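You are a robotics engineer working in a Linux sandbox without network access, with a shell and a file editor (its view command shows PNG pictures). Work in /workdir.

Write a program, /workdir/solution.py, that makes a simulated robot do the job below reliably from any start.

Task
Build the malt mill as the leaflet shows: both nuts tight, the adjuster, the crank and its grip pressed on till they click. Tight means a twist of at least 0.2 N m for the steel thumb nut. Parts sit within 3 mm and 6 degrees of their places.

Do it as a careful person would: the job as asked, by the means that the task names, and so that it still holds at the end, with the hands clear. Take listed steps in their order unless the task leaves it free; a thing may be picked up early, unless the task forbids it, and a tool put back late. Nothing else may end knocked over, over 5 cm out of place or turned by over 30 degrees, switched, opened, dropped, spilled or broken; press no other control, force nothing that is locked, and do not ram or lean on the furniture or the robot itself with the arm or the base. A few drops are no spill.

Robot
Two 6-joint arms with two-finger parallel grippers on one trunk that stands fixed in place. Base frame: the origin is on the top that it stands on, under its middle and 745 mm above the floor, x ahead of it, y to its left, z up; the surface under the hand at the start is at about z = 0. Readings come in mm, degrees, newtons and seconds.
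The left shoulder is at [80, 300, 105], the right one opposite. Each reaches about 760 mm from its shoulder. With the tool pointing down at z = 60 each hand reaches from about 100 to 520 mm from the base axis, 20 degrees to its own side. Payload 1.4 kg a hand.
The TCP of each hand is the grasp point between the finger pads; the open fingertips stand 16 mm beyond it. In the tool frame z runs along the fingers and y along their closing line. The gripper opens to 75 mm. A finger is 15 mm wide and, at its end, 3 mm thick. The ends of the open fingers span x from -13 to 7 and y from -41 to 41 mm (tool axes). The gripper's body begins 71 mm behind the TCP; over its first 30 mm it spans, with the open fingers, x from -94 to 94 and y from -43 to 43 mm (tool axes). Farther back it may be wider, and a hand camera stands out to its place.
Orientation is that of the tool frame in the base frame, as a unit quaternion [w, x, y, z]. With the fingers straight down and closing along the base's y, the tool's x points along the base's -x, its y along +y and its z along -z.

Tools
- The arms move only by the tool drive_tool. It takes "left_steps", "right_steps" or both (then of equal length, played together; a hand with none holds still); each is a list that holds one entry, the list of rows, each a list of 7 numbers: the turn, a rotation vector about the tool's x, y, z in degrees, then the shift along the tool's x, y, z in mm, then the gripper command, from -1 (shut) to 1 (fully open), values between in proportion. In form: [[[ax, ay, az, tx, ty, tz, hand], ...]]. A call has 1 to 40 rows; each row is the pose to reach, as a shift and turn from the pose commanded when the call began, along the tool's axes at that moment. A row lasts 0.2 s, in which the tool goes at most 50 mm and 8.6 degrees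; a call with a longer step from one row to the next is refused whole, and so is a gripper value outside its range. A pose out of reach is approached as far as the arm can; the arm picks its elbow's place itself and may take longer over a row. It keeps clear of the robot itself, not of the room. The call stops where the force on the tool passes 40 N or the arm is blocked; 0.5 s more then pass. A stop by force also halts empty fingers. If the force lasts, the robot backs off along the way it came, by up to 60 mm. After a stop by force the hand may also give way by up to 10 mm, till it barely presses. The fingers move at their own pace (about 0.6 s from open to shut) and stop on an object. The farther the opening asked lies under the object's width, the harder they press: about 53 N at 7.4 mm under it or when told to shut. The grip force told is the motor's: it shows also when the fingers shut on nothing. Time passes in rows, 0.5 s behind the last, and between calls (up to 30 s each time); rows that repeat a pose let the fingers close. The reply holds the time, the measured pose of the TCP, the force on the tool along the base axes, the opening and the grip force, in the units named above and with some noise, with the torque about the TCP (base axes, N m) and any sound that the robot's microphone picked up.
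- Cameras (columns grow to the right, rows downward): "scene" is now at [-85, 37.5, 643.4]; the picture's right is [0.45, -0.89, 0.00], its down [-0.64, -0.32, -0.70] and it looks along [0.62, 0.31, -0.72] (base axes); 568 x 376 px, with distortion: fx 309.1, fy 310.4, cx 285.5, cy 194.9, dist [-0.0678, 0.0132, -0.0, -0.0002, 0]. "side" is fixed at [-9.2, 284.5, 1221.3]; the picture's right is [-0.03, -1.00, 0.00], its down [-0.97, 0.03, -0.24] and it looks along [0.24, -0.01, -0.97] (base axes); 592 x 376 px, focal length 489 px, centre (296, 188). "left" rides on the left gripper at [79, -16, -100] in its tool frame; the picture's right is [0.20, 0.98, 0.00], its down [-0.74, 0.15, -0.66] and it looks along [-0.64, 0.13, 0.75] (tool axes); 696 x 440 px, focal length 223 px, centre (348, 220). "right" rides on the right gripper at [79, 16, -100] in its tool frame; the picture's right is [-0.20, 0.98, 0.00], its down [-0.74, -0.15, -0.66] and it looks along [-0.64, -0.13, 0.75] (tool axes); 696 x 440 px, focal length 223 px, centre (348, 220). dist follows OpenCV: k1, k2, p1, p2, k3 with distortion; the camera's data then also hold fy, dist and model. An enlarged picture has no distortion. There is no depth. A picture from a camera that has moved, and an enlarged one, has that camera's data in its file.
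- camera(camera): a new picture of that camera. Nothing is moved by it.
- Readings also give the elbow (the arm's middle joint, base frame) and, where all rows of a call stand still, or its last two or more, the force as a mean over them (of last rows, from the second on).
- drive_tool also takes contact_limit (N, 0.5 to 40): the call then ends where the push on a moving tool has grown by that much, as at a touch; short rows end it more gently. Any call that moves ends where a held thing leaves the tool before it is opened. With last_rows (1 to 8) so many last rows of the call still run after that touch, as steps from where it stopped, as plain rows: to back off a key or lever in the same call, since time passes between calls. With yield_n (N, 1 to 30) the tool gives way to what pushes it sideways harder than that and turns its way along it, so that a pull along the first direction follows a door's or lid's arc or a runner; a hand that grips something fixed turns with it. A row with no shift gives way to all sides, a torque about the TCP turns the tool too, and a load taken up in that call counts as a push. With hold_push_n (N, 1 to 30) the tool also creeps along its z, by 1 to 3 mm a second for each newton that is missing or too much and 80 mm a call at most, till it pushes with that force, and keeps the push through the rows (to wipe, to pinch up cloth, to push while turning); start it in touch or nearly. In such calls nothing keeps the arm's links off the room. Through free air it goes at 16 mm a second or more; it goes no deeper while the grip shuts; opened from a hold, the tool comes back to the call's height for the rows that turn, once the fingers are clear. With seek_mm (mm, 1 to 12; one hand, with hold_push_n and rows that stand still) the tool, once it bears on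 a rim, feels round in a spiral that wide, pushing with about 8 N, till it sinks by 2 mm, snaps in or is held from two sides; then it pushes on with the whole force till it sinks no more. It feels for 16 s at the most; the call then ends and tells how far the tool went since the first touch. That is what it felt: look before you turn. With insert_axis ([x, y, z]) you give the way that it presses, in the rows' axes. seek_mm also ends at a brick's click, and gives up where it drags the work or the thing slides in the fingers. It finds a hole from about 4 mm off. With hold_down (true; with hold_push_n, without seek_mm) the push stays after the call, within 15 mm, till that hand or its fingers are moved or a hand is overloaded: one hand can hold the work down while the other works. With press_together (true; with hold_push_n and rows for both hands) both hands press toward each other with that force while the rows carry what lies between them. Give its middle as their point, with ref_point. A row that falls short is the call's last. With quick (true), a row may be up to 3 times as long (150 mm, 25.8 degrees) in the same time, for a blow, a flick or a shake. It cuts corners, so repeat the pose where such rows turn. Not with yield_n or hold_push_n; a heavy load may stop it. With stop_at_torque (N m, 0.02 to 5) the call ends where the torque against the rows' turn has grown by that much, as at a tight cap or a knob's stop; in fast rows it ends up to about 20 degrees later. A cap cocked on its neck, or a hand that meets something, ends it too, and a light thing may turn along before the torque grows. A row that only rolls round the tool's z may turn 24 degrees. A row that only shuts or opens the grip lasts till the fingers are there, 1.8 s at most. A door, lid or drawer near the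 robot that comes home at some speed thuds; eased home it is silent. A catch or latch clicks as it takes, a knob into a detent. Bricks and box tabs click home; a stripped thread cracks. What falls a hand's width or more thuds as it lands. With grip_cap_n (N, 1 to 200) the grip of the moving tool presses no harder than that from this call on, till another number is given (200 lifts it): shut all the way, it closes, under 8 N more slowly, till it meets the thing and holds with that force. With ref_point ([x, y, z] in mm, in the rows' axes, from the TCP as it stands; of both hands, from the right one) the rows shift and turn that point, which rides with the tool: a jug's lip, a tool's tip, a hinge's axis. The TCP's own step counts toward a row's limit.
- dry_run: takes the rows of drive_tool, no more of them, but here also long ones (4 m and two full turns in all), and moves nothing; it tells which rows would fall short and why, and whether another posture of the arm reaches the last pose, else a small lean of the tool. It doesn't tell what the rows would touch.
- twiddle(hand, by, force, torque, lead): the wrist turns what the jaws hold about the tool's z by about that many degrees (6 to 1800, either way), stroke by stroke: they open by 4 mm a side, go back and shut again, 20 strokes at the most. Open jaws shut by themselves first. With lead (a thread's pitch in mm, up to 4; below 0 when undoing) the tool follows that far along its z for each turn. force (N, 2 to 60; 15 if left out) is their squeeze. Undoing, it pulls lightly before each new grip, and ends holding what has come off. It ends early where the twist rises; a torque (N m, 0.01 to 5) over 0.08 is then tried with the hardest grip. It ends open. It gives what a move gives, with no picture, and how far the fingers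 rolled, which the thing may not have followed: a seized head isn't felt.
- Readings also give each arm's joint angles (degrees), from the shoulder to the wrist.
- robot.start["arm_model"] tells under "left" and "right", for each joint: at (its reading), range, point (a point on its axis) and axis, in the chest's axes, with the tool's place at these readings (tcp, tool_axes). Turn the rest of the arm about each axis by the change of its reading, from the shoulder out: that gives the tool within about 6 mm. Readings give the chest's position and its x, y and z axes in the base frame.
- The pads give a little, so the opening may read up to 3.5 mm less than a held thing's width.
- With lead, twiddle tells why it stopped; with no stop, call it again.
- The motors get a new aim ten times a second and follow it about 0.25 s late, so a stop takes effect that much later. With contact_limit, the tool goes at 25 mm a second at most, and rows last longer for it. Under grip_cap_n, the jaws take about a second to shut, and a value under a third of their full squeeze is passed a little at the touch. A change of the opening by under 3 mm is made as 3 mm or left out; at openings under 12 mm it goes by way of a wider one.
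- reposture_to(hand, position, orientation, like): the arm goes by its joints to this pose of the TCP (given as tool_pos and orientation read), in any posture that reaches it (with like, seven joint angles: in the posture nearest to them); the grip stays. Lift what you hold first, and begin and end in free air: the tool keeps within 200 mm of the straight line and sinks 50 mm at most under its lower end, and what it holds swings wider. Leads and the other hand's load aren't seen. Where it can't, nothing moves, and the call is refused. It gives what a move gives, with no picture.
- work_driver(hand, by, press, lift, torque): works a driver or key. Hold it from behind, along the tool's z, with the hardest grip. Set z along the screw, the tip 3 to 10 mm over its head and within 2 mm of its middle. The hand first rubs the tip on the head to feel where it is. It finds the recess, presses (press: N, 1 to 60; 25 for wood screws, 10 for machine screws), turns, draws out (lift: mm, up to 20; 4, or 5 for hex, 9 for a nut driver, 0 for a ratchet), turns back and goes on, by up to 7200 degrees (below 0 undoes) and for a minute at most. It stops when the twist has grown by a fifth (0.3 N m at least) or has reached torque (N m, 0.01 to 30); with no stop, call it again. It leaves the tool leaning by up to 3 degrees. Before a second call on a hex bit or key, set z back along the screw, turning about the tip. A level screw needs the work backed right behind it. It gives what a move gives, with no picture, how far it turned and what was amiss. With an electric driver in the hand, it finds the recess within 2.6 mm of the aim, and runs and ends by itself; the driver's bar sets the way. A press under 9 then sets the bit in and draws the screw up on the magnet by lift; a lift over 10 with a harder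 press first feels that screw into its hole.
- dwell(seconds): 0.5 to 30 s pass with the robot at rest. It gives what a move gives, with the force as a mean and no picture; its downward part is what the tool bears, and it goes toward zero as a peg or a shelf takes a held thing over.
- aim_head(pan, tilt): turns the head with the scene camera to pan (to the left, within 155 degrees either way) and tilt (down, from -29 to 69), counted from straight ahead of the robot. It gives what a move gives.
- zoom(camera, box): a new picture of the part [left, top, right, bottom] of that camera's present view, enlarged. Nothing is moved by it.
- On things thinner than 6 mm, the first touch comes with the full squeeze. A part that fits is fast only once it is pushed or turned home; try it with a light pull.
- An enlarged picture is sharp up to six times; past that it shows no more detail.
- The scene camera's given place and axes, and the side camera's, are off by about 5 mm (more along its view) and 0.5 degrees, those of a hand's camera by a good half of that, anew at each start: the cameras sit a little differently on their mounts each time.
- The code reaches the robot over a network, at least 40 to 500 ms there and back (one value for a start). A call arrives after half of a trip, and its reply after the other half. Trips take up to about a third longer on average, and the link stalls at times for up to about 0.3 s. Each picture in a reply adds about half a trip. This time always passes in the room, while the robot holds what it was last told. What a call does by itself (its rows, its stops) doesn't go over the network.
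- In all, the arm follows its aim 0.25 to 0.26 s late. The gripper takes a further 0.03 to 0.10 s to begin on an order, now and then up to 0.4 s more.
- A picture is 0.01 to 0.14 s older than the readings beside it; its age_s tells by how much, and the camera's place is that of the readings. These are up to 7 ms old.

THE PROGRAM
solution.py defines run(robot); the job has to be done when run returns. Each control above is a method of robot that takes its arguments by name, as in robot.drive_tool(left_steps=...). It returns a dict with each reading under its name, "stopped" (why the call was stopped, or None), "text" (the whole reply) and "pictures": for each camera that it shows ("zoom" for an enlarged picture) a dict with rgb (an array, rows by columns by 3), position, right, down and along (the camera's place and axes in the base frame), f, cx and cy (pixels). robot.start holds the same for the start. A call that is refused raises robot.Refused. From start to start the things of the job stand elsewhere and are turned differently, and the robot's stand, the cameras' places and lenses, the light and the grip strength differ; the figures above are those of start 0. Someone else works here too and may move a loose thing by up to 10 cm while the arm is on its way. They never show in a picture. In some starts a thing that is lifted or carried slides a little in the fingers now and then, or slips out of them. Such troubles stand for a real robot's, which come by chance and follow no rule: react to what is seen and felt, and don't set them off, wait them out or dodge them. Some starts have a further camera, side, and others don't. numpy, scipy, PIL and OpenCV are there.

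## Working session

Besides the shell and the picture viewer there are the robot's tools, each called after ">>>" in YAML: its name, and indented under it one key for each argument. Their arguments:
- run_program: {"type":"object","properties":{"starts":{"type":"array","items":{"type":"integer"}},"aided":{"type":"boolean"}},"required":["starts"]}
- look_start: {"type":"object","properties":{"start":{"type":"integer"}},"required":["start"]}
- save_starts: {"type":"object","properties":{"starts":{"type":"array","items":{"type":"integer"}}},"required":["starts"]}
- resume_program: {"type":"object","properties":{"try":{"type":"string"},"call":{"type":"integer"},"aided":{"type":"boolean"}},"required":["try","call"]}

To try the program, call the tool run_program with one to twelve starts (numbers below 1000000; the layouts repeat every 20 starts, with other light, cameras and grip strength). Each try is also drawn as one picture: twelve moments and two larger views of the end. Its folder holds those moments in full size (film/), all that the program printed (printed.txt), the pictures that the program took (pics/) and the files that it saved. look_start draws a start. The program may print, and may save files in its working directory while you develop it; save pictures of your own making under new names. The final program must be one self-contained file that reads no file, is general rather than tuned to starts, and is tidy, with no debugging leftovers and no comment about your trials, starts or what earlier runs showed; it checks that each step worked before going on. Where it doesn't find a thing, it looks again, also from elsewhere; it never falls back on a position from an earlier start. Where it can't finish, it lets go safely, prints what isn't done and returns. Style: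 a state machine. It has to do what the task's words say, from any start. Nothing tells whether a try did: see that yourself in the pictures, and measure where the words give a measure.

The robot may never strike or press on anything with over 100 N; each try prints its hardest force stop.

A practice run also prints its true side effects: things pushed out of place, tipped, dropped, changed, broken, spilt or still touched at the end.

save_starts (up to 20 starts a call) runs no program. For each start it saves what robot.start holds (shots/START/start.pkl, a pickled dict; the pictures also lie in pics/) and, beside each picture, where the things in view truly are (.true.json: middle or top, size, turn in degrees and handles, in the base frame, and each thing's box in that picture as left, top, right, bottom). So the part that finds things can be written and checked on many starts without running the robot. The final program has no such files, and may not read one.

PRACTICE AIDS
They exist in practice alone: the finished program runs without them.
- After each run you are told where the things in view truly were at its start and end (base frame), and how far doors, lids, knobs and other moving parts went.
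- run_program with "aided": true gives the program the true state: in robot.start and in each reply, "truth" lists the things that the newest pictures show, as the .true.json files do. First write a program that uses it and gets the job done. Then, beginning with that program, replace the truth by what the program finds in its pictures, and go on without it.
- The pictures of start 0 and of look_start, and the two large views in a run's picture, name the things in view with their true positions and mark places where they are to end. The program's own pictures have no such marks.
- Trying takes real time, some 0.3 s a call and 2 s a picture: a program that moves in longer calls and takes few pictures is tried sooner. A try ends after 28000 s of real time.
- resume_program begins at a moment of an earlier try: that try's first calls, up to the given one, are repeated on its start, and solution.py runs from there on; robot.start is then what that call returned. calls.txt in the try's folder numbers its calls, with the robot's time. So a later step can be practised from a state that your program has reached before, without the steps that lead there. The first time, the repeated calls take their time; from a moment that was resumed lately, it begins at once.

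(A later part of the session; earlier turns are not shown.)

```bash
cd /workdir; ls; wc -l src/*
```

```text
dev
go
pics
runs
shots
solution.py
src
start0
    24 src/a_head.py
   181 src/b_kin.py
    58 src/c_calib.py
   136 src/d_shapes.py
   232 src/e_vision.py
   224 src/f_parts.py
   153 src/g_room.py
   135 src/h_arm.py
    65 src/i_eye.py
   292 src/j_find.py
   204 src/k_plan.py
   410 src/l_hand.py
   307 src/m_builder.py
  2421 total
```

```bash
cd /workdir; cat src/a_head.py src/b_kin.py src/c_calib.py src/d_shapes.py
```

```text
"""Builds the malt mill as its leaflet shows, with the left arm and the camera on its hand.

Lengths are in mm, angles in degrees and forces in N. Poses are 4x4 matrices; the table's top is z = 0.
"""
import copy
import itertools
from collections import Counter
from contextlib import suppress
from dataclasses import dataclass, field, replace
from enum import Enum, auto
from functools import cache, cached_property

import cv2
import numpy as np
from scipy import fft, ndimage
from scipy.optimize import least_squares
from scipy.sparse.csgraph import dijkstra
from scipy.spatial.transform import Rotation

UP = np.array([0.0, 0.0, 1.0])


class Trouble(Exception):
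    """A move that cannot be planned, or that did not go as planned."""


# ---------------------------------------------------------------- poses

def pose(rotation=np.eye(3), position=(0, 0, 0)):
    rotation, position = np.asarray(rotation, float), np.asarray(position, float)
    out = np.zeros(np.broadcast_shapes(rotation.shape[:-2], position.shape[:-1]) + (4, 4))
    out[..., :3, :3], out[..., :3, 3], out[..., 3, 3] = rotation, position, 1
    return out


def shift(position):
    return pose(position=position)


def turn(axis, degrees):
    """A turn about the x, y or z axis (0, 1 or 2)."""
    angle = np.radians(degrees)
    i, j = (axis + 1) % 3, (axis + 2) % 3
    out = np.zeros(np.shape(angle) + (4, 4))
    out[..., axis, axis] = out[..., 3, 3] = 1
    out[..., i, i] = out[..., j, j] = np.cos(angle)
    out[..., j, i] = np.sin(angle)
    out[..., i, j] = -out[..., j, i]
    return out


def inverse(frame):
    back = np.swapaxes(frame[..., :3, :3], -1, -2)
    return pose(back, -(back @ frame[..., :3, 3:])[..., 0])


def apply(frame, points):
    points = np.asarray(points, float)
    if points.ndim == 1:
        return frame[..., :3, :3] @ points + frame[..., :3, 3]
    return points @ np.swapaxes(frame[..., :3, :3], -1, -2) + frame[..., None, :3, 3]


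def from_twist(twist):
    """The pose given by a rotation vector and a shift."""
    return pose(Rotation.from_rotvec(twist[:3], degrees=True).as_matrix(), twist[3:])


def to_twist(frame):
    return np.r_[Rotation.from_matrix(frame[:3, :3]).as_rotvec(degrees=True), frame[:3, 3]]


def length(vectors):
    return np.linalg.norm(vectors, axis=-1)


def unit(vectors):
    return vectors / np.maximum(length(vectors), 1e-9)[..., None]


def angle_between(a, b):
    return np.degrees(np.arccos(np.clip(np.sum(unit(a) * unit(b), -1), -1, 1)))


def heading(vector):
    return np.degrees(np.arctan2(vector[..., 1], vector[..., 0]))


def wrap(degrees):
    return (degrees + 180) % 360 - 180


def swing(frame, axis):
    """The frame turned about its origin by the least angle that lays its z along the axis."""
    normal = np.cross(frame[:3, 2], axis)
    if length(normal) < 1e-9:
        normal = frame[:3, 0]
    rotation = Rotation.from_rotvec(unit(normal) * angle_between(frame[:3, 2], axis), degrees=True)
    return pose(rotation.as_matrix() @ frame[:3, :3], frame[:3, 3])


def spins(step):
    return turn(2, np.arange(0, 360, step))


def grid(*axes):
    """All combinations of the given values, one array for each axis."""
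    return [values.ravel() for values in np.meshgrid(*axes, indexing="ij")]


# ---------------------------------------------------------------- the left arm's kinematics

ARM_FOOT = np.array([60.0, 300.0, 105.0])
SHOULDER_OUT, UPPER_ARM, FOREARM, WRIST_DROP = 20.0, 264.0, (245.0, 60.0), 74.0
WRIST_TO_TCP = np.array([44.0, 0.0, 166.3])
JOINT_MIN = np.array([-148.0, -88.0, 2.0, -88.0, 2.0, -118.0])
JOINT_MAX = np.array([173.0, 118.0, 175.0, 88.0, 178.0, 118.0])
WORK_MIN = np.maximum(JOINT_MIN, [-110, -55, 22, -88, 10, -118])
WORK_MAX = np.minimum(JOINT_MAX, [105, 118, 175, 88, 170, 118])


def link_frames(joints):
    """The frames at the shoulder, elbow, forearm's end, wrist and TCP."""
    q = np.moveaxis(np.asarray(joints, float), -1, 0)
    shoulder = shift(ARM_FOOT) @ turn(2, -q[0]) @ shift([SHOULDER_OUT, 0, 0]) @ turn(1, q[1])
    elbow = shoulder @ shift([0, 0, UPPER_ARM]) @ turn(1, q[2] - 90)
    knuckle = elbow @ shift([FOREARM[0], 0, FOREARM[1]]) @ turn(1, q[3] - 90)
    wrist = knuckle @ shift([0, 0, -WRIST_DROP]) @ turn(0, q[4] - 90)
    tool = wrist @ turn(2, q[5]) @ turn(1, 180) @ shift(WRIST_TO_TCP)
    return shoulder, elbow, knuckle, wrist, tool


def forward(joints):
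    return link_frames(joints)[-1]


def backward(tool):
    """The joint angles of a TCP pose, NaN beyond the arm's length."""
    wrist = apply(tool, -WRIST_TO_TCP) - ARM_FOOT
    yaw = heading(wrist)
    local = turn(2, -yaw) @ tool @ turn(1, 180)
    pitch = np.arctan2(local[..., 0, 2], local[..., 2, 2])
    out = length(wrist[..., :2]) - SHOULDER_OUT + WRIST_DROP * np.sin(pitch)
    high = wrist[..., 2] + WRIST_DROP * np.cos(pitch)
    fore = np.hypot(*FOREARM)
    with np.errstate(invalid="ignore"):
        bend = np.arccos((out ** 2 + high ** 2 - UPPER_ARM ** 2 - fore ** 2) / (2 * UPPER_ARM * fore))
    second = np.arctan2(out, high) - np.arctan2(fore * np.sin(bend), UPPER_ARM + fore * np.cos(bend))
    third = bend + np.arctan2(FOREARM[1], FOREARM[0])
    return np.degrees(np.stack([
        -np.radians(yaw), second, third, pitch + np.pi - second - third,
        np.arccos(np.clip(local[..., 1, 2], -1, 1)), np.arctan2(local[..., 1, 0], local[..., 1, 1])], -1))


def joint_axes(joints):
    """A point on each joint's axis and its direction, and the frames of the links."""
    frames = shoulder, elbow, knuckle, wrist, tool = link_frames(joints)
    across = shoulder[..., :3, 1]
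    points = [np.broadcast_to(ARM_FOOT, across.shape)] + [f[..., :3, 3] for f in (shoulder, elbow, knuckle, wrist, wrist)]
    axes = [np.broadcast_to(-UP, across.shape), across, across, across, wrist[..., :3, 0], wrist[..., :3, 2]]
    return np.stack(points, -2), np.stack(axes, -2), frames


def jacobian(joints):
    """How far the TCP goes for each degree of each joint (3 x 6)."""
    points, axes, frames = joint_axes(joints)
    return np.radians(np.cross(axes, frames[-1][:3, 3] - points)).T


@dataclass
class Load:
    """A force on the tool, along the base axes, and the point of the tool frame where it acts."""
    force: np.ndarray = field(default_factory=lambda: np.zeros(3))
    point: np.ndarray = field(default_factory=lambda: np.zeros(3))


def joint_torques(joints, load):
    """The torques that the arm's own weight and that the load put on the joints, in N m."""
    points, axes, (shoulder, elbow, knuckle, wrist, tool) = joint_axes(joints)

    def torque(force, at):
        return np.sum(np.cross(at[..., None, :] - points, force[..., None, :]) * axes, -1) / 1000

    links = [(2, 11.8, apply(shoulder, [0, 0, UPPER_ARM / 2])), (3, 9.8, apply(elbow, [122, 0, 30])),
             (4, 4.4, apply(knuckle, [0, 0, -37])), (5, 3.9, wrist[..., :3, 3]), (6, 6.9, apply(tool, [-44, 0, -100]))]
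    own = sum(torque(-weight * UP, centre) * (np.arange(6) < carriers) for carriers, weight, centre in links)
    return own, torque(load.force, tool[..., :3, 3] + (tool[..., :3, :3] @ load.point[..., None])[..., 0])


def joint_room(joints):
    """How far the joint nearest to the end of its working range is from it; negative beyond."""
    return np.nan_to_num(np.minimum(joints - WORK_MIN, WORK_MAX - joints).min(-1), nan=-99)


def read_tool(reply):
    w, x, y, z = reply["left_orientation"]
    return pose(Rotation.from_quat([x, y, z, w]).as_matrix(), reply["left_tool_pos"])


def read_joints(reply):
    """The joint readings, sharpened with the finer reading of the TCP's place."""
    joints = np.delete(np.array(reply["left_joint angles"], float), 2)
    slope = jacobian(joints)
    miss = reply["left_tool_pos"] - forward(joints)[:3, 3]
    return joints + slope.T @ np.linalg.solve(slope @ slope.T + 4 * np.eye(3), miss)


# ---------------------------------------------------------------- where the hand and its camera truly are

CAMERA_MOUNT = pose(Rotation.from_matrix([[0.202, -0.739, -0.643], [0.979, 0.152, 0.133], [0, -0.656, 0.755]])
                    .as_matrix(), [78.7, -16.3, -100.1])
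FOCAL, PICTURE = 223.1, np.array([696, 440])
BACKLASH = np.array([0.1, 0, 0, 0, 0, 0])
MOTOR_GIVE = np.degrees(1 / np.array([80, 80, 80, 10, 10, 10]))  # degrees for each N m, which the readings show

# What the readings miss, joint by joint: an offset, a give under torque, a play and an error of scale.
USUAL_ERRORS = np.array([[0, 0, 0, 0, 0, 0], [0, 0.03, 0.015, 0.28, 0.6, 0.6], [0, 0.17, 0, 0.05, 0.15, 0], [0] * 6])
ERROR_SPREAD = np.array([[0, 2, 2, 2.5, 2, 3], [0, 0.015, 0.02, 0.08, 0.3, 0], [0, 0.1, 0, 0.1, 0.2, 0],
                         [0.3, 0.2, 0.2, 0.2, 0.3, 0.15]])
PLAY_TORQUE = np.array([0.25, 0.25, 0.25, 0.05, 0.05, 0.05])
HOME = np.array([0.0, 10, 80, 65, 90, 0])


@dataclass
class Stance:
    """What the true pose of the hand follows from: the joint readings and the torques on the joints."""
    joints: np.ndarray
    torques: np.ndarray


@dataclass
class Calibration:
    """The errors of the joints, the place of the camera on the hand and that of the arm on the table."""
    errors: np.ndarray = field(default_factory=USUAL_ERRORS.copy)
    mount: np.ndarray = field(default_factory=CAMERA_MOUNT.copy)
    foot: np.ndarray = field(default_factory=lambda: np.eye(4))

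    SPREAD = np.r_[ERROR_SPREAD.ravel(), 0.3, 0.3, 0.3, 2.5, 2.5, 5, 0.7, 1, 4]

    @classmethod
    def from_deviations(cls, deviations):
        errors, mount, foot = np.split(deviations * cls.SPREAD, [24, 30])
        return cls(USUAL_ERRORS + errors.reshape(4, 6), CAMERA_MOUNT @ from_twist(mount),
                   from_twist([*foot[:2], 0, 0, 0, foot[2]]))

    def error(self, joints, torques):
        offset, give, play, scale = self.errors
        return offset + give * torques + play * np.tanh(torques / PLAY_TORQUE) + scale * np.radians(joints - HOME)

    def joints(self, stance):
        return stance.joints + self.error(stance.joints, stance.torques)

    def tool(self, joints):
        return self.foot @ forward(joints)

    def solve(self, tool):
        return backward(inverse(self.foot) @ tool)

    def command(self, joints, load):
        """What the motors must be told so that the joints truly stand there and bear the load."""
        reading = joints - self.errors[0]
        own, outer = joint_torques(reading, load)
        return joints - self.error(reading, own + outer) - MOTOR_GIVE * outer


# ---------------------------------------------------------------- shapes

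@dataclass
class Solid:
    """A box or a cylinder along z, with round holes (x, y, radius, from z, to z) along z."""
    centre: np.ndarray
    half: np.ndarray
    is_round: bool
    holes: tuple = ()

    def distance(self, points):
        """How far the points lie outside; the holes count as filled."""
        offset = np.abs(points - self.centre)
        if self.is_round:
            over = np.stack([np.hypot(offset[..., 0], offset[..., 1]), offset[..., 2]], -1) - self.half[1:]
        else:
            over = offset - self.half
        return length(np.maximum(over, 0)) + np.minimum(over.max(-1), 0)

    def hides(self, points, eye, margin):
        """Whether the solid, grown by the margin, lies between each point and the eye."""
        start, way, half = points - self.centre, eye - points + 1e-9, self.half + margin
        ends = (np.array([-half, half])[:, None] - start) / way
        enter, leave = np.maximum(ends.min(0).max(1), 0), np.minimum(ends.max(0).min(1), 1)
        if self.is_round:
            a, b = np.sum(way[:, :2] ** 2, 1), np.sum(way[:, :2] * start[:, :2], 1)
            root = np.sqrt(np.maximum(b * b - a * (np.sum(start[:, :2] ** 2, 1) - half[0] ** 2), 0))
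            enter, leave = np.maximum(enter, (-b - root) / a), np.minimum(leave, (-b + root) / a)
        hidden = enter < leave
        for x, y, radius, low, high in self.holes:
            passes = True
            for step in (enter, leave):
                at = points + way * step[:, None]
                passes &= (np.hypot(at[:, 0] - x, at[:, 1] - y) < radius - margin) & (at[:, 2] > low) & (at[:, 2] < high)
            hidden &= ~passes
        return hidden


class Shape:
    """Solids, the edges by which a picture shows them, and flutes, of which only the direction is known."""

    def __init__(self):
        self.solids, self.lines, self.arcs, self.barrels, self.flutes = [], [], [], [], []

    def box(self, centre, size, holes=(), axes=(0, 1, 2)):
        """A box with holes (x, y, radius) through it, and edges along the given axes."""
        centre, half = np.array(centre, float), np.array(size) / 2
        self.solids.append(Solid(centre, half, False, tuple((x, y, r, -1e3, 1e3) for x, y, r in holes)))
        for axis, a, b in itertools.product(axes, (-1, 1), (-1, 1)):
            self.lines.append([centre + half * np.roll([end, a, b], axis) for end in (-1, 1)])
        self.arcs += [(x, y, centre[2] + side * half[2], r, 0, 360) for x, y, r in holes for side in (-1, 1)]
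        return self

    def lathe(self, profile, at=(0, 0), bore=(), arc=(0, 360)):
        """A turned body from the (radius, z) outlines of its outside and of its bore, bottom first."""
        holes = ()
        if bore:
            holes = ((*at, min(bore)[0], bore[0][1] - 0.1, bore[-1][1] + 0.1),)
            self.arcs += [(*at, z, radius, 0, 360) for radius, z in bore]
        self.arcs += [(*at, z, radius, *arc) for radius, z in profile]
        for (r0, z0), (r1, z1) in zip(profile, profile[1:]):
            if z1 > z0:
                half = np.array([min(r0, r1), min(r0, r1), (z1 - z0) / 2])
                self.solids.append(Solid(np.array([*at, (z0 + z1) / 2]), half, True, holes))
                if r0 == r1:
                    self.barrels.append((*at, z0, z1, r0))
        return self

    def add(self, other, offset):
        """Takes in another shape, shifted by the offset."""
        x, y, z = offset
        self.solids += [replace(solid, centre=solid.centre + offset, holes=tuple(
            np.add(hole, (x, y, 0, z, z)) for hole in solid.holes)) for solid in other.solids]
        self.lines += [np.add(line, offset) for line in other.lines]
        self.flutes += [np.add(line, offset) for line in other.flutes]
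        self.arcs += [np.add(arc, (x, y, z, 0, 0, 0)) for arc in other.arcs]
        self.barrels += [np.add(barrel, (x, y, z, z, 0)) for barrel in other.barrels]
        return self

    @cached_property
    def size(self):
        return length(np.ptp(self.corners, axis=0))

    @cached_property
    def corners(self):
        """The corners of the box around the shape."""
        ends = np.array([solid.centre + side * solid.half for solid in self.solids for side in (-1, 1)])
        return np.stack(grid(*zip(ends.min(0), ends.max(0))), 1)

    @cached_property
    def skin(self):
        """Points on the surface of the shape."""
        points = []
        for solid in self.solids:
            spots = np.stack(grid(*[np.linspace(-0.9, 0.9, 3 + int(half ** 0.7)) for half in solid.half]), 1)
            if solid.is_round:
                out = np.maximum(length(spots[:, :2]), np.abs(spots[:, 2]))
            else:
                out = np.abs(spots).max(1)
            spots = solid.centre + (spots / out[:, None].clip(0.1))[out > 0.8] * solid.half
            for x, y, radius, low, high in solid.holes:
                spots = spots[(length(spots[:, :2] - (x, y)) > radius + 1) | (spots[:, 2] < low) | (spots[:, 2] > high)]
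            points.append(spots)
        return np.concatenate(points)

    def distance(self, points):
        return np.min([solid.distance(points) for solid in self.solids], 0)

    def hides(self, points, eye, margin=-0.15):
        hidden = np.zeros(len(points), bool)
        for solid in self.solids:
            hidden |= solid.hides(points, eye, margin)
        return hidden

    def edges(self, eye, spacing, fluted=False):
        """Points along all edges and along the flanks of the barrels as seen from the eye, and their directions."""
        lines, points, ways = self.lines + self.flutes * fluted, [], []
        for x, y, low, high, radius in self.barrels:
            towards = eye[:2] - (x, y)
            if length(towards) > radius:
                for side in (-1, 1):
                    angle = np.arctan2(towards[1], towards[0]) + side * np.arccos(radius / length(towards))
                    lines.append([np.array([x + radius * np.cos(angle), y + radius * np.sin(angle), z])
                                  for z in (low, high)])
        for start, end in lines:
            count = max(int(length(end - start) / spacing), 1)
            points.append(start + np.outer((np.arange(count) + 0.5) / count, end - start))
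            ways.append(np.tile(unit(end - start), (count, 1)))
        for x, y, z, radius, first, last in self.arcs:
            count = max(int(np.radians(last - first) * radius / spacing), 12)
            angle = np.radians(np.linspace(first, last, count, endpoint=False))
            points.append(np.c_[x + radius * np.cos(angle), y + radius * np.sin(angle), np.full(count, z)])
            ways.append(np.c_[-np.sin(angle), np.cos(angle), 0 * angle])
        return np.concatenate(points), np.concatenate(ways)
```

```bash
cd /workdir; cat src/e_vision.py src/f_parts.py
```

```text
# ---------------------------------------------------------------- fitting shapes to pictures

def edge_field(image, faint):
    """For each pixel the way of its edge, as a complex number of twice the angle that is near 1 for a clear edge."""
    across, down = [cv2.Sobel(image, cv2.CV_32F, *order, scale=1 / 8) for order in ((1, 0), (0, 1))]
    xx, xy, yy = [cv2.transform(a * b, np.ones((1, 3))) for a, b in ((across, across), (across, down), (down, down))]
    return (xx - yy + 2j * xy) * (1 / (xx + yy + np.float32(faint) ** 2))


def doubled(normals):
    return (normals[..., 0] + 1j * normals[..., 1]) ** 2


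class View:
    """A picture of the hand's camera, with the pose of the camera and the things that may hide others in it."""

    def __init__(self, picture, stance, opening=75.0):
        self.rgb, self.focal, self.stance, self.opening = picture["rgb"], picture["f"], stance, opening
        self.centre = np.array([picture["cx"], picture["cy"]]) - 0.5
        self.size = np.array(self.rgb.shape[1::-1])
        self.smooth = cv2.GaussianBlur(self.rgb.astype(np.float32), (0, 0), 0.8)
        self.grain = max(np.median(length(np.diff(self.smooth[::4], axis=1))), 0.25)
        self.camera = self.tool = None
        self.blockers, self.fields = [], {}

    def place(self, calibration):
        self.tool = calibration.tool(calibration.joints(self.stance))
        self.camera = self.tool @ calibration.mount
        return self

    def behind(self, blockers):
        view = copy.copy(self)
        view.blockers = blockers
        return view

    def moved(self, move):
        view = copy.copy(self)
        view.tool, view.camera = move @ self.tool, move @ self.camera
        return view

    def among(self, things, target):
        """The same view with those things as blockers that may stand between the camera and the target."""
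        eye, middle = self.camera[:3, 3], target.middle()

        def in_the_way(thing):
            sight = np.linspace(eye, middle, 20)
            return thing.kind.shape.distance(apply(inverse(thing.frame), sight)).min() < target.kind.shape.size / 2

        return self.behind([thing for thing in things if thing is not target and not thing.is_block and in_the_way(thing)])

    def colours(self, thing):
        """The z in its own frame and the colour of each visible point of a thing."""
        shape = thing.kind.shape
        points = shape.skin[~shape.hides(shape.skin, apply(inverse(thing.frame), self.camera[:3, 3]))]
        points = points[self.shows(apply(thing.frame, points))]
        return points[:, 2], self.colours_at(apply(thing.frame, points))

    def colours_at(self, points):
        columns, rows = np.round(self.project(points)).astype(int).T
        return self.smooth[rows, columns]

    def level_points(self, height):
        """Where the lines of sight of every fourth pixel come down to a height."""
        rows, columns = grid(*[np.arange(2, size, 4) for size in self.size[::-1]])
        ways = np.c_[(np.c_[columns, rows] - self.centre) / self.focal, np.ones(len(rows))] @ self.camera[:3, :3].T
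        return self.camera[:3, 3] + ways * (height - self.camera[2, 3]) / np.minimum(ways[:, 2:], -0.05)

    def project(self, points):
        local = (points - self.camera[:3, 3]) @ self.camera[:3, :3]
        return local[..., :2] / np.maximum(local[..., 2:], 1) * self.focal + self.centre

    def mm_per_pixel(self, point):
        local = apply(inverse(self.camera), point)
        return max(local[2], 20) / self.focal

    def shows(self, points, border=3):
        """Whether the points lie in the picture and neither the gripper nor a blocker hides them."""
        pixels = self.project(points)
        seen = np.all((pixels > border) & (pixels < self.size - 1 - border), 1)
        seen &= (points - self.camera[:3, 3]) @ self.camera[:3, 2] > 20
        to_tool = inverse(self.tool)
        seen[seen] = ~gripper_hides(apply(to_tool, points[seen]), apply(to_tool, self.camera[:3, 3]), self.opening)
        for thing in self.blockers:
            back = inverse(thing.frame)
            seen[seen] = ~thing.kind.shape.hides(apply(back, points[seen]), apply(back, self.camera[:3, 3]), 0.5)
        return seen

    def outline(self, shape, frame, spacing, fluted=False):
        """The visible edge points of a shape, their pixels, and the normals of the edges in the picture."""
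        eye = apply(inverse(frame), self.camera[:3, 3])
        points, ways = shape.edges(eye, spacing, fluted)
        clear = ~shape.hides(points, eye)
        points, ways = apply(frame, points[clear]), ways[clear] @ frame[:3, :3].T
        seen = self.shows(points)
        points, ways = points[seen], ways[seen]
        pixels = self.project(points)
        along = self.project(points + 0.1 * ways) - pixels
        long_enough = length(along) > 0.025 / self.mm_per_pixel(frame[:3, 3])
        return points[long_enough], pixels[long_enough], unit(along[long_enough]) @ [[0, 1], [-1, 0]]

    def agreement(self, shape, frames, blur):
        """How well the edges of the shape lie on the picture's in each of some like poses, and how many count."""
        middle = frames[len(frames) // 2]
        points, _, normals = self.outline(shape, middle, shape.size / 25, True)
        if len(points) < 8:
            return np.zeros(len(frames)), 0
        step = max(round(0.7 * blur / self.mm_per_pixel(points.mean(0))), 1)
        if step not in self.fields:
            small = cv2.resize(self.smooth, None, fx=1 / step, fy=1 / step, interpolation=cv2.INTER_AREA)
            self.fields[step] = np.pad(edge_field(small, 1.5 + self.grain), 1)
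        edges = self.fields[step]
        pixels = (self.project(apply(frames @ inverse(middle), points)) + 0.5) / step + 1
        columns, rows = np.moveaxis(np.clip(pixels, 0, np.array(edges.shape[::-1]) - 1).astype(int), -1, 0)
        return (edges[rows, columns] * doubled(normals).conj()).real.sum(1), len(points)

    def steps(self, pixels, normals, reach):
        """Where the colour steps along each normal, and how clearly (0 to 1; 0 where it does not)."""
        offsets = np.arange(-reach - 2, reach + 3, dtype=np.float32)
        along = normals @ [[0, 1], [-1, 0]]
        colours = 0
        for side in (-2, 0, 2):
            at = (pixels + side * along)[:, None] + offsets[:, None] * normals[:, None]
            colours = colours + cv2.remap(self.smooth, at.astype(np.float32), None, cv2.INTER_LINEAR,
                                          borderMode=cv2.BORDER_REPLICATE) / 3
        slope = length(colours[:, 2:] - colours[:, :-2]) / 2
        left, middle, right = slope[:, :-2], slope[:, 1:-1], slope[:, 2:]
        peak = (middle > left) & (middle >= right)
        where = offsets[2:-2] + np.where(peak, (right - left) / np.maximum(2 * (2 * middle - left - right), 1e-6), 0)
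        return where, peak * middle ** 2 / (middle ** 2 + (3 * self.grain) ** 2)


FINGER_SIDES = np.array([[1, 0, 0, 8.5], [0, 0, 1, 18], [-0.69, 0, 0.72, 24], [0, 0, -1, 75], [-1, 0, 0, 97],
                         [0, -1, 0, 1.0], [0, 0.94, 0.34, 10.5], [0, 1, 0, 29]])


def gripper_hides(points, eye, opening):
    """Whether a finger or the gripper's body lies between the points and the eye, all in the tool frame."""
    hidden = Solid(np.array([-44, 0, -105]), np.array([54, 48, 37]), False).hides(points, eye, 0)
    for side in (-1, 1):
        start, end = [p * [1, side, 1] - [0, opening / 2, 0] for p in (points, eye)]
        room = FINGER_SIDES[:, 3] - start @ FINGER_SIDES[:, :3].T
        rate = (end - start) @ FINGER_SIDES[:, :3].T + 1e-9
        enter = np.where(rate < 0, room / rate, 0).max(1, initial=0)
        hidden |= enter < np.where(rate > 0, room / rate, 1).min(1, initial=1)
    return hidden


def pixel_slopes(view, points, normals, pivot):
    """How far each point crosses its edge in the picture for each degree and mm of a twist about the pivot."""
    local = (points - view.camera[:3, 3]) @ view.camera[:3, :3]
    push = np.c_[normals, -np.sum(normals * local[:, :2], 1) / local[:, 2]] * view.focal / local[:, 2:]
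    push = push @ view.camera[:3, :3].T
    return np.c_[np.radians(np.cross(points - pivot, push)), push]


def nudge(frame, twist):
    """The frame turned about its own origin and shifted, both along the base axes."""
    step = from_twist(twist)
    return pose(step[:3, :3] @ frame[:3, :3], frame[:3, 3] + step[:3, 3])


def offset_from(frame, origin):
    return np.r_[to_twist(frame @ inverse(origin))[:3], frame[:3, 3] - origin[:3, 3]]


@dataclass
class Fit:
    frame: np.ndarray
    support: float
    points: int


def refine(shape, prior, views, spread, tolerances):
    """Moves a shape till its edges lie on those of the pictures.

    The spread says how far it may go from the prior: six standard deviations, or their covariance.
    The support is the share of the visible edges found, beyond what chance gives; all directions count alike.
    """
    stiffness = np.linalg.inv(np.diag(np.square(spread, dtype=float)) if np.ndim(spread) == 1 else spread)
    frame, spacing = prior, np.clip(shape.size / 50, 1.2, 6)
    for tolerance in tolerances:
        evidence = []
        for view in views:
            points, pixels, normals = view.outline(shape, frame, spacing)
            if len(points) >= 8:
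                scale = view.mm_per_pixel(points.mean(0))
                width = max(tolerance / scale, 0.7)
                sectors = np.round(heading(normals) / 22.5).astype(int) % 8
                evidence.append((pixel_slopes(view, points, normals, frame[:3, 3]), width, scale,
                                 1 / (np.bincount(sectors)[sectors] + 0.1 * len(points)),
                                 *view.steps(pixels, normals, int(max(2.5 * width, 5)))))
        if not evidence:
            return Fit(frame, 0.0, 0)
        twist, away = np.zeros(6), offset_from(frame, prior)
        for _ in range(5):
            information, pull, found, count = np.zeros((6, 6)), np.zeros(6), 0.0, 0
            for slopes, width, scale, rarity, where, clarity in evidence:
                merit = clarity * np.exp(-0.5 * ((where - (slopes @ twist)[:, None]) / width) ** 2)
                rows, best = np.arange(len(where)), merit.argmax(1)
                noise = (max(0.4 * width, 0.15 / scale)) ** 2 * max(len(rows) / 30, 1)
                weighted = slopes.T * merit[rows, best] / noise
                information += weighted @ slopes
                pull += weighted @ where[rows, best]
                chance = 0.5 * np.minimum(2.5 * width * clarity.mean(1), 1)
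                found += len(rows) * np.average(merit[rows, best] - chance, weights=rarity)
                count += len(rows)
            twist = np.linalg.solve(information + stiffness, pull - stiffness @ away)
        frame, support = nudge(frame, twist), found / count
    return Fit(frame, support, count)


def best_of(shape, frames, views, blur=1.5):
    """The one of some like poses that agrees best with the pictures, and how well (up to 1)."""
    sums, counts = zip(*[view.agreement(shape, frames, blur) for view in views])
    scores = np.sum(sums, 0) / max(sum(counts), 1)
    return frames[scores.argmax()], scores.max()


def displaced(frame, reach, step, yaws=(0,)):
    """The frame shifted sideways by all multiples of the step within the reach, and turned about the upright."""
    offsets = np.arange(-(reach // step), reach // step + 1) * step
    x, y, yaw = grid(offsets, offsets, yaws)
    return pose(turn(2, yaw)[:, :3, :3] @ frame[:3, :3], frame[:3, 3] + np.c_[x, y, 0 * x])


def tipped(frame, reach, step):
    """The frame tipped about its origin by all multiples of the step within the reach."""
    angles = np.arange(-(reach // step), reach // step + 1) * step
    x, y = grid(angles, angles)
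    return pose((turn(0, x) @ turn(1, y))[:, :3, :3] @ frame[:3, :3], frame[:3, 3])


# ---------------------------------------------------------------- the things of the job

MAT_TOP, MILL_FLOOR = 12.0, 29.6
ROLLER_X, ROD_X, ROD_TOP, CRANK_ARM = 16.5, 60.0, 123.2, 100.0


@dataclass
class Band:
    """A stretch where the fingers can hold a part. It runs along z of its frame, and they close along y."""
    width: float
    low: float
    high: float
    frame: np.ndarray = field(default_factory=lambda: np.eye(4))


@dataclass(eq=False)
class Kind:
    """A sort of thing. A part's frame lies under its middle as it sits in the mill, with z up."""
    name: str
    shape: Shape
    colour: tuple = ()
    bands: tuple = ()
    lies: tuple = ((0, 0),)  # the turns about x and y in which it can come to rest
    weight: float = 0.1
    centre: tuple = (0, 0, 8)
    is_round: bool = True
    reversible: bool = False
    stages: tuple = ((0, 0), (0, 90))  # the turns in which it may be put down on the way
    tip: tuple = ()  # the z from which on it has another colour, and that colour
    crown: tuple = (8.5, 0, 16)  # where a fingertip can press on it

    @cached_property
    def middle(self):
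        return self.shape.corners.mean(0)

    def resting(self, turns):
        """The pose in which it rests with these turns, with its middle over the origin."""
        frame = turn(1, turns[1]) @ turn(0, turns[0])
        points = apply(frame, self.shape.edges(np.zeros(3), 2)[0])
        return shift([*-(points.min(0) + points.max(0))[:2] / 2, -points[:, 2].min()]) @ frame


@dataclass(eq=False)
class Thing:
    kind: Kind
    frame: np.ndarray

    @property
    def is_block(self):
        return self.kind.name == "block"

    def corners(self):
        return apply(self.frame, self.kind.shape.corners)

    def middle(self):
        return self.corners().mean(0)

    def surround(self, margin):
        """Points around the thing, a margin away."""
        corners = self.kind.shape.corners
        return apply(self.frame, corners + margin * np.sign(corners - self.kind.middle))

    def skin(self):
        return apply(self.frame, self.kind.shape.skin)

    def overlaps(self, other):
        return self.is_near(other, 0) and any(np.quantile(a.distance(b.skin()), 0.1) < -1.5
                                              for a, b in ((self, other), (other, self))) or (
            other.kind in PARTS and length(self.middle() - other.middle()) < 12)

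    def resembles(self, other):
        return (self.kind is other.kind and length(self.middle() - other.middle()) < 8
                and angle_between(self.frame[:3, 2], other.frame[:3, 2]) < 25)

    def is_near(self, other, reach):
        mine, others = self.corners(), other.corners()
        return np.all(mine.min(0) < others.max(0) + reach) and np.all(others.min(0) < mine.max(0) + reach)

    def gap(self, others):
        """How far the thing is from touching the table or any of the others; negative inside them."""
        skin = self.skin()
        return min([skin[:, 2].min()] + [other.distance(skin).min() for other in others
                                         if not other.is_block and self.is_near(other, 20)])

    def dropped(self, others):
        """The thing lowered or raised till it rests on the table or on one of the others."""
        thing = replace(self, frame=shift(14 * UP) @ self.frame)
        for _ in range(4):
            thing.frame = shift(-np.clip(thing.gap(others), -4, 40) * UP) @ thing.frame
        return thing

    def distance(self, points):
        return self.kind.shape.distance(apply(inverse(self.frame), points))


def roller(name, top, tip):
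    shape = Shape().lathe([(4, 0), (5, 1), (5, 16), (15, 16), (16, 17), (16, 91), (15, 92), (5, 92),
                           (5, top - 1), (4, top)])
    shape.flutes = list(apply(spins(40), [[16, 0, 20], [16, 0, 88]]))
    return Kind(name, shape, (122, 122, 114), (Band(32, 17, 91), Band(10, 92, top - 1)), ((0, 0), (0, 90)),
                weight=5.0, centre=(0, 0, 57), stages=((0, 90),), tip=(top - 10, tip), crown=(0, 0, top))


def base_shape():
    shape = Shape().box((0, 0, -20), (199.6, 109.8, 14))
    shape.box((0, 0, -6.5), (155.7, 53.7, 13), [(side * ROLLER_X, 0, 8.2) for side in (-1, 1)])
    for side in (-1, 1):
        shape.lathe([(3.95, 0), (3.95, ROD_TOP - 1), (2.9, ROD_TOP)], (side * ROD_X, 0))
    return shape


def crank_shape():
    shape = Shape().lathe([(10.6, 0), (10.6, 24)], bore=[(5.5, 0), (5.5, 18)])
    shape.box((CRANK_ARM / 2, 0, 28), (CRANK_ARM, 22, 8), axes=(0,))
    shape.lathe([(11, 24), (11, 32)], arc=(90, 270)).lathe([(11, 24), (11, 32)], (CRANK_ARM, 0), arc=(-90, 90))
    return shape.lathe([(3.4, 32), (3.4, 67), (2.6, 68)], (CRANK_ARM, 0))


def plate_shape():
    holes = [(side * x, 0, radius) for side in (-1, 1) for x, radius in ((ROLLER_X, 8.2), (ROD_X, 4.6))]
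    return Shape().box((0, 0, 5), (155.7, 53.7, 9.7), holes)


def turned(profile, bore):
    return Shape().lathe(profile, bore=bore)


ANY_WAY = (0, 0), (0, 90), (0, 180)
BASE = Kind("base", base_shape(), is_round=False)
BUSH = Kind("bush", turned([(7.4, 0), (8, 0.6), (8, 9), (11, 9), (11, 15.65), (10.65, 16)], [(5.2, 0), (5.2, 15), (6.2, 16)]),
            (126, 100, 59), (Band(22, 9, 16), Band(16, 1, 9)), ((0, 0), (0, 72), (0, 180)),
            stages=((0, 0), (0, 90), (0, 105)))
LONG_ROLLER, SHORT_ROLLER = roller("long roller", 145, (75, 120, 82)), roller("short roller", 133, (175, 155, 60))
ROLLERS = LONG_ROLLER, SHORT_ROLLER
RING = Kind("ring", turned([(11.5, 0), (11.5, 8.5)], [(5.4, 0), (5.4, 8.5)]), (182, 182, 173), (Band(23, 0, 8.5),),
            ((0, 0), (0, 40), (0, 90)), centre=(0, 0, 4.25), reversible=True, crown=(8.5, 0, 8.5))
TUBE = Kind("tube", turned([(9.9, 0), (9.9, 93)], [(5.2, 0), (5.2, 93)]), (37, 40, 37), (Band(20, 0, 93),),
            ((0, 0), (0, 90)), weight=0.3, centre=(0, 0, 46.5), reversible=True, crown=(7.5, 0, 93))
PLATE = Kind("end plate", plate_shape(), (188, 69, 59), (Band(54, -24, 24, shift([0, 0, 5]) @ turn(1, 90)),),
             weight=2.0, centre=(0, 0, 5), is_round=False, stages=((0, 0),), crown=(40, 0, 10))
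NUT = Kind("nut", turned([(8, 0), (8, 5), (11.8, 5), (11.8, 15.6), (11.5, 16)], [(4.25, 0), (4.25, 16)]), (73, 80, 76),
           (Band(23.6, 5, 16),), ANY_WAY, weight=0.4)
ADJUSTER = Kind("adjuster", turned([(11.5, 0), (11.5, 14.8), (10.3, 16)], [(5.2, 0), (5.2, 12)]), (165, 140, 47),
                (Band(23, 0, 14.8),), ANY_WAY, crown=(0, 0, 16))
CRANK = Kind("crank", crank_shape(), (53, 82, 60),
             (Band(22, 0, 32), Band(21.2, 0, 23, turn(2, 90)), Band(6.8, 33, 67, shift([CRANK_ARM, 0, 0]) @ turn(2, 90)),
              Band(8, 12, 90, shift([0, 0, 28]) @ turn(1, 90) @ turn(2, 90))),
             ((0, 0), (90, 0), (-90, 0), (0, 15), (180, -20)), weight=0.7, centre=(42, 0, 26), is_round=False,
             stages=((0, 15), (-90, 0)), tip=(36, (120, 126, 122)), crown=(0, 0, 32))
GRIP = Kind("grip", turned([(10.5, 0), (11.5, 1), (11.5, 40), (11.5, 57), (9.5, 60)], [(4.2, 0), (4.2, 40)]),
            (138, 109, 72), (Band(23, 1, 57),), ANY_WAY, weight=0.2, centre=(0, 0, 31), crown=(0, 0, 60))
PARTS = BUSH, LONG_ROLLER, SHORT_ROLLER, RING, TUBE, PLATE, NUT, ADJUSTER, CRANK, GRIP

STANDS, CRANK_REST = np.array([[100, 280.4, MAT_TOP], [100, 190.3, MAT_TOP]]), np.array([10, -283.5, MAT_TOP])


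def bench_shape():
    """The mat, with the two roller stands, the crank's rest and the battens for the end plate."""
    shape = Shape().box((0, 0, MAT_TOP / 2), (320, 740, MAT_TOP)).box(CRANK_REST + 12 * UP, (44, 16, 24))
    for stand, side in zip(STANDS, (-1, 1)):
        shape.box(stand + 9 * UP, (34, 34, 18), [(*stand[:2], 5.5)]).box((100, 40 * side, MAT_TOP + 5), (66, 8, 10))
    return shape


BENCH = Kind("bench", bench_shape(), is_round=False)
BENCH_FROM_BASE = turn(2, -90) @ shift([45, 0, -MAT_TOP - MILL_FLOOR])


def block(low, high, frame=np.eye(4)):
    """A box-shaped space to keep out of."""
    return Thing(Kind("block", Shape().box(np.add(low, high) / 2, np.subtract(high, low))), frame)


def surroundings(bench, parts=()):
    """The clutter beside the mat, the wall, and the leaning leaflets, set back where parts have pushed them."""
    things = [block((330, -800, 0), (400, 800, 900), bench),
              block((-500, -800, 0), (200, -465, 45), bench), block((-500, 525, 0), (200, 800, 70), bench)]
    for y in np.arange(-733, 590, 221):
        half = block((0, y, 0), (40, y + 221, 420), bench @ shift([184, 0, 0]) @ turn(1, 30))
        pushed = -min([0] + [half.distance(part.skin()).min() for part in parts])
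        things.append(replace(half, frame=shift(1.2 * pushed * bench[:3, 0]) @ half.frame))
    return things


TRUNK = [block((-95, -60, 0), (50, 60, 800)), block((-100, -430, 0), (600, -235, 500))]


CLICK_PUSH, TIGHT, SEATED = 32.0, 0.45, 1.4  # N, N m and mm


@dataclass(eq=False)
class Step:
    """A part's seat in the frame of the base, and how far above the seat the part begins to fit."""
    kind: Kind
    seat: tuple
    entry: float
    push: float = 8.0  # how hard it is pressed while it is held
    drop: float = 0.0  # how far above its seat it may be let go
    leans: tuple = (0,)  # how far it may lean at the top of its way
    catches: tuple = ()  # further heights at which it may catch
    slack: float = 4.0  # how far above its seat it may stop before it is pressed or screwed
    loose_host: Kind = None  # the part that it goes onto, while that can still sway
    clicks: bool = False


LEAFLET = (
    Step(BUSH, (ROLLER_X, 0, -9), 9, drop=3),
    Step(BUSH, (-ROLLER_X, 0, -9), 9, drop=3),
    Step(LONG_ROLLER, (ROLLER_X, 0, -9), 16),
    Step(SHORT_ROLLER, (-ROLLER_X, 0, -9), 16),
    Step(RING, (ROLLER_X, 0, 83), 53, drop=3, loose_host=LONG_ROLLER),
    Step(RING, (-ROLLER_X, 0, 83), 41, drop=3, loose_host=SHORT_ROLLER),
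    Step(TUBE, (ROD_X, 0, 0), ROD_TOP),
    Step(TUBE, (-ROD_X, 0, 0), ROD_TOP),
    Step(PLATE, (0, 0, 93), 43, leans=(9, 11, 13, 15), catches=(31,)),
    Step(BUSH, (ROLLER_X, 0, 94), 42, drop=3, catches=(9,), loose_host=LONG_ROLLER),
    Step(BUSH, (-ROLLER_X, 0, 94), 30, drop=3, catches=(9,), loose_host=SHORT_ROLLER),
    Step(NUT, (ROD_X, 0, 103), 20.2, push=3, drop=7, slack=12),
    Step(NUT, (-ROD_X, 0, 103), 20.2, push=3, drop=7, slack=12),
    Step(ADJUSTER, (-ROLLER_X, 0, 112), 12, push=CLICK_PUSH, slack=7, clicks=True),
    Step(CRANK, (ROLLER_X, 0, 118), 18, push=3, slack=9, clicks=True),
    Step(GRIP, (ROLLER_X + CRANK_ARM, 0, 150), 36, push=CLICK_PUSH, slack=12, loose_host=CRANK, clicks=True))
```

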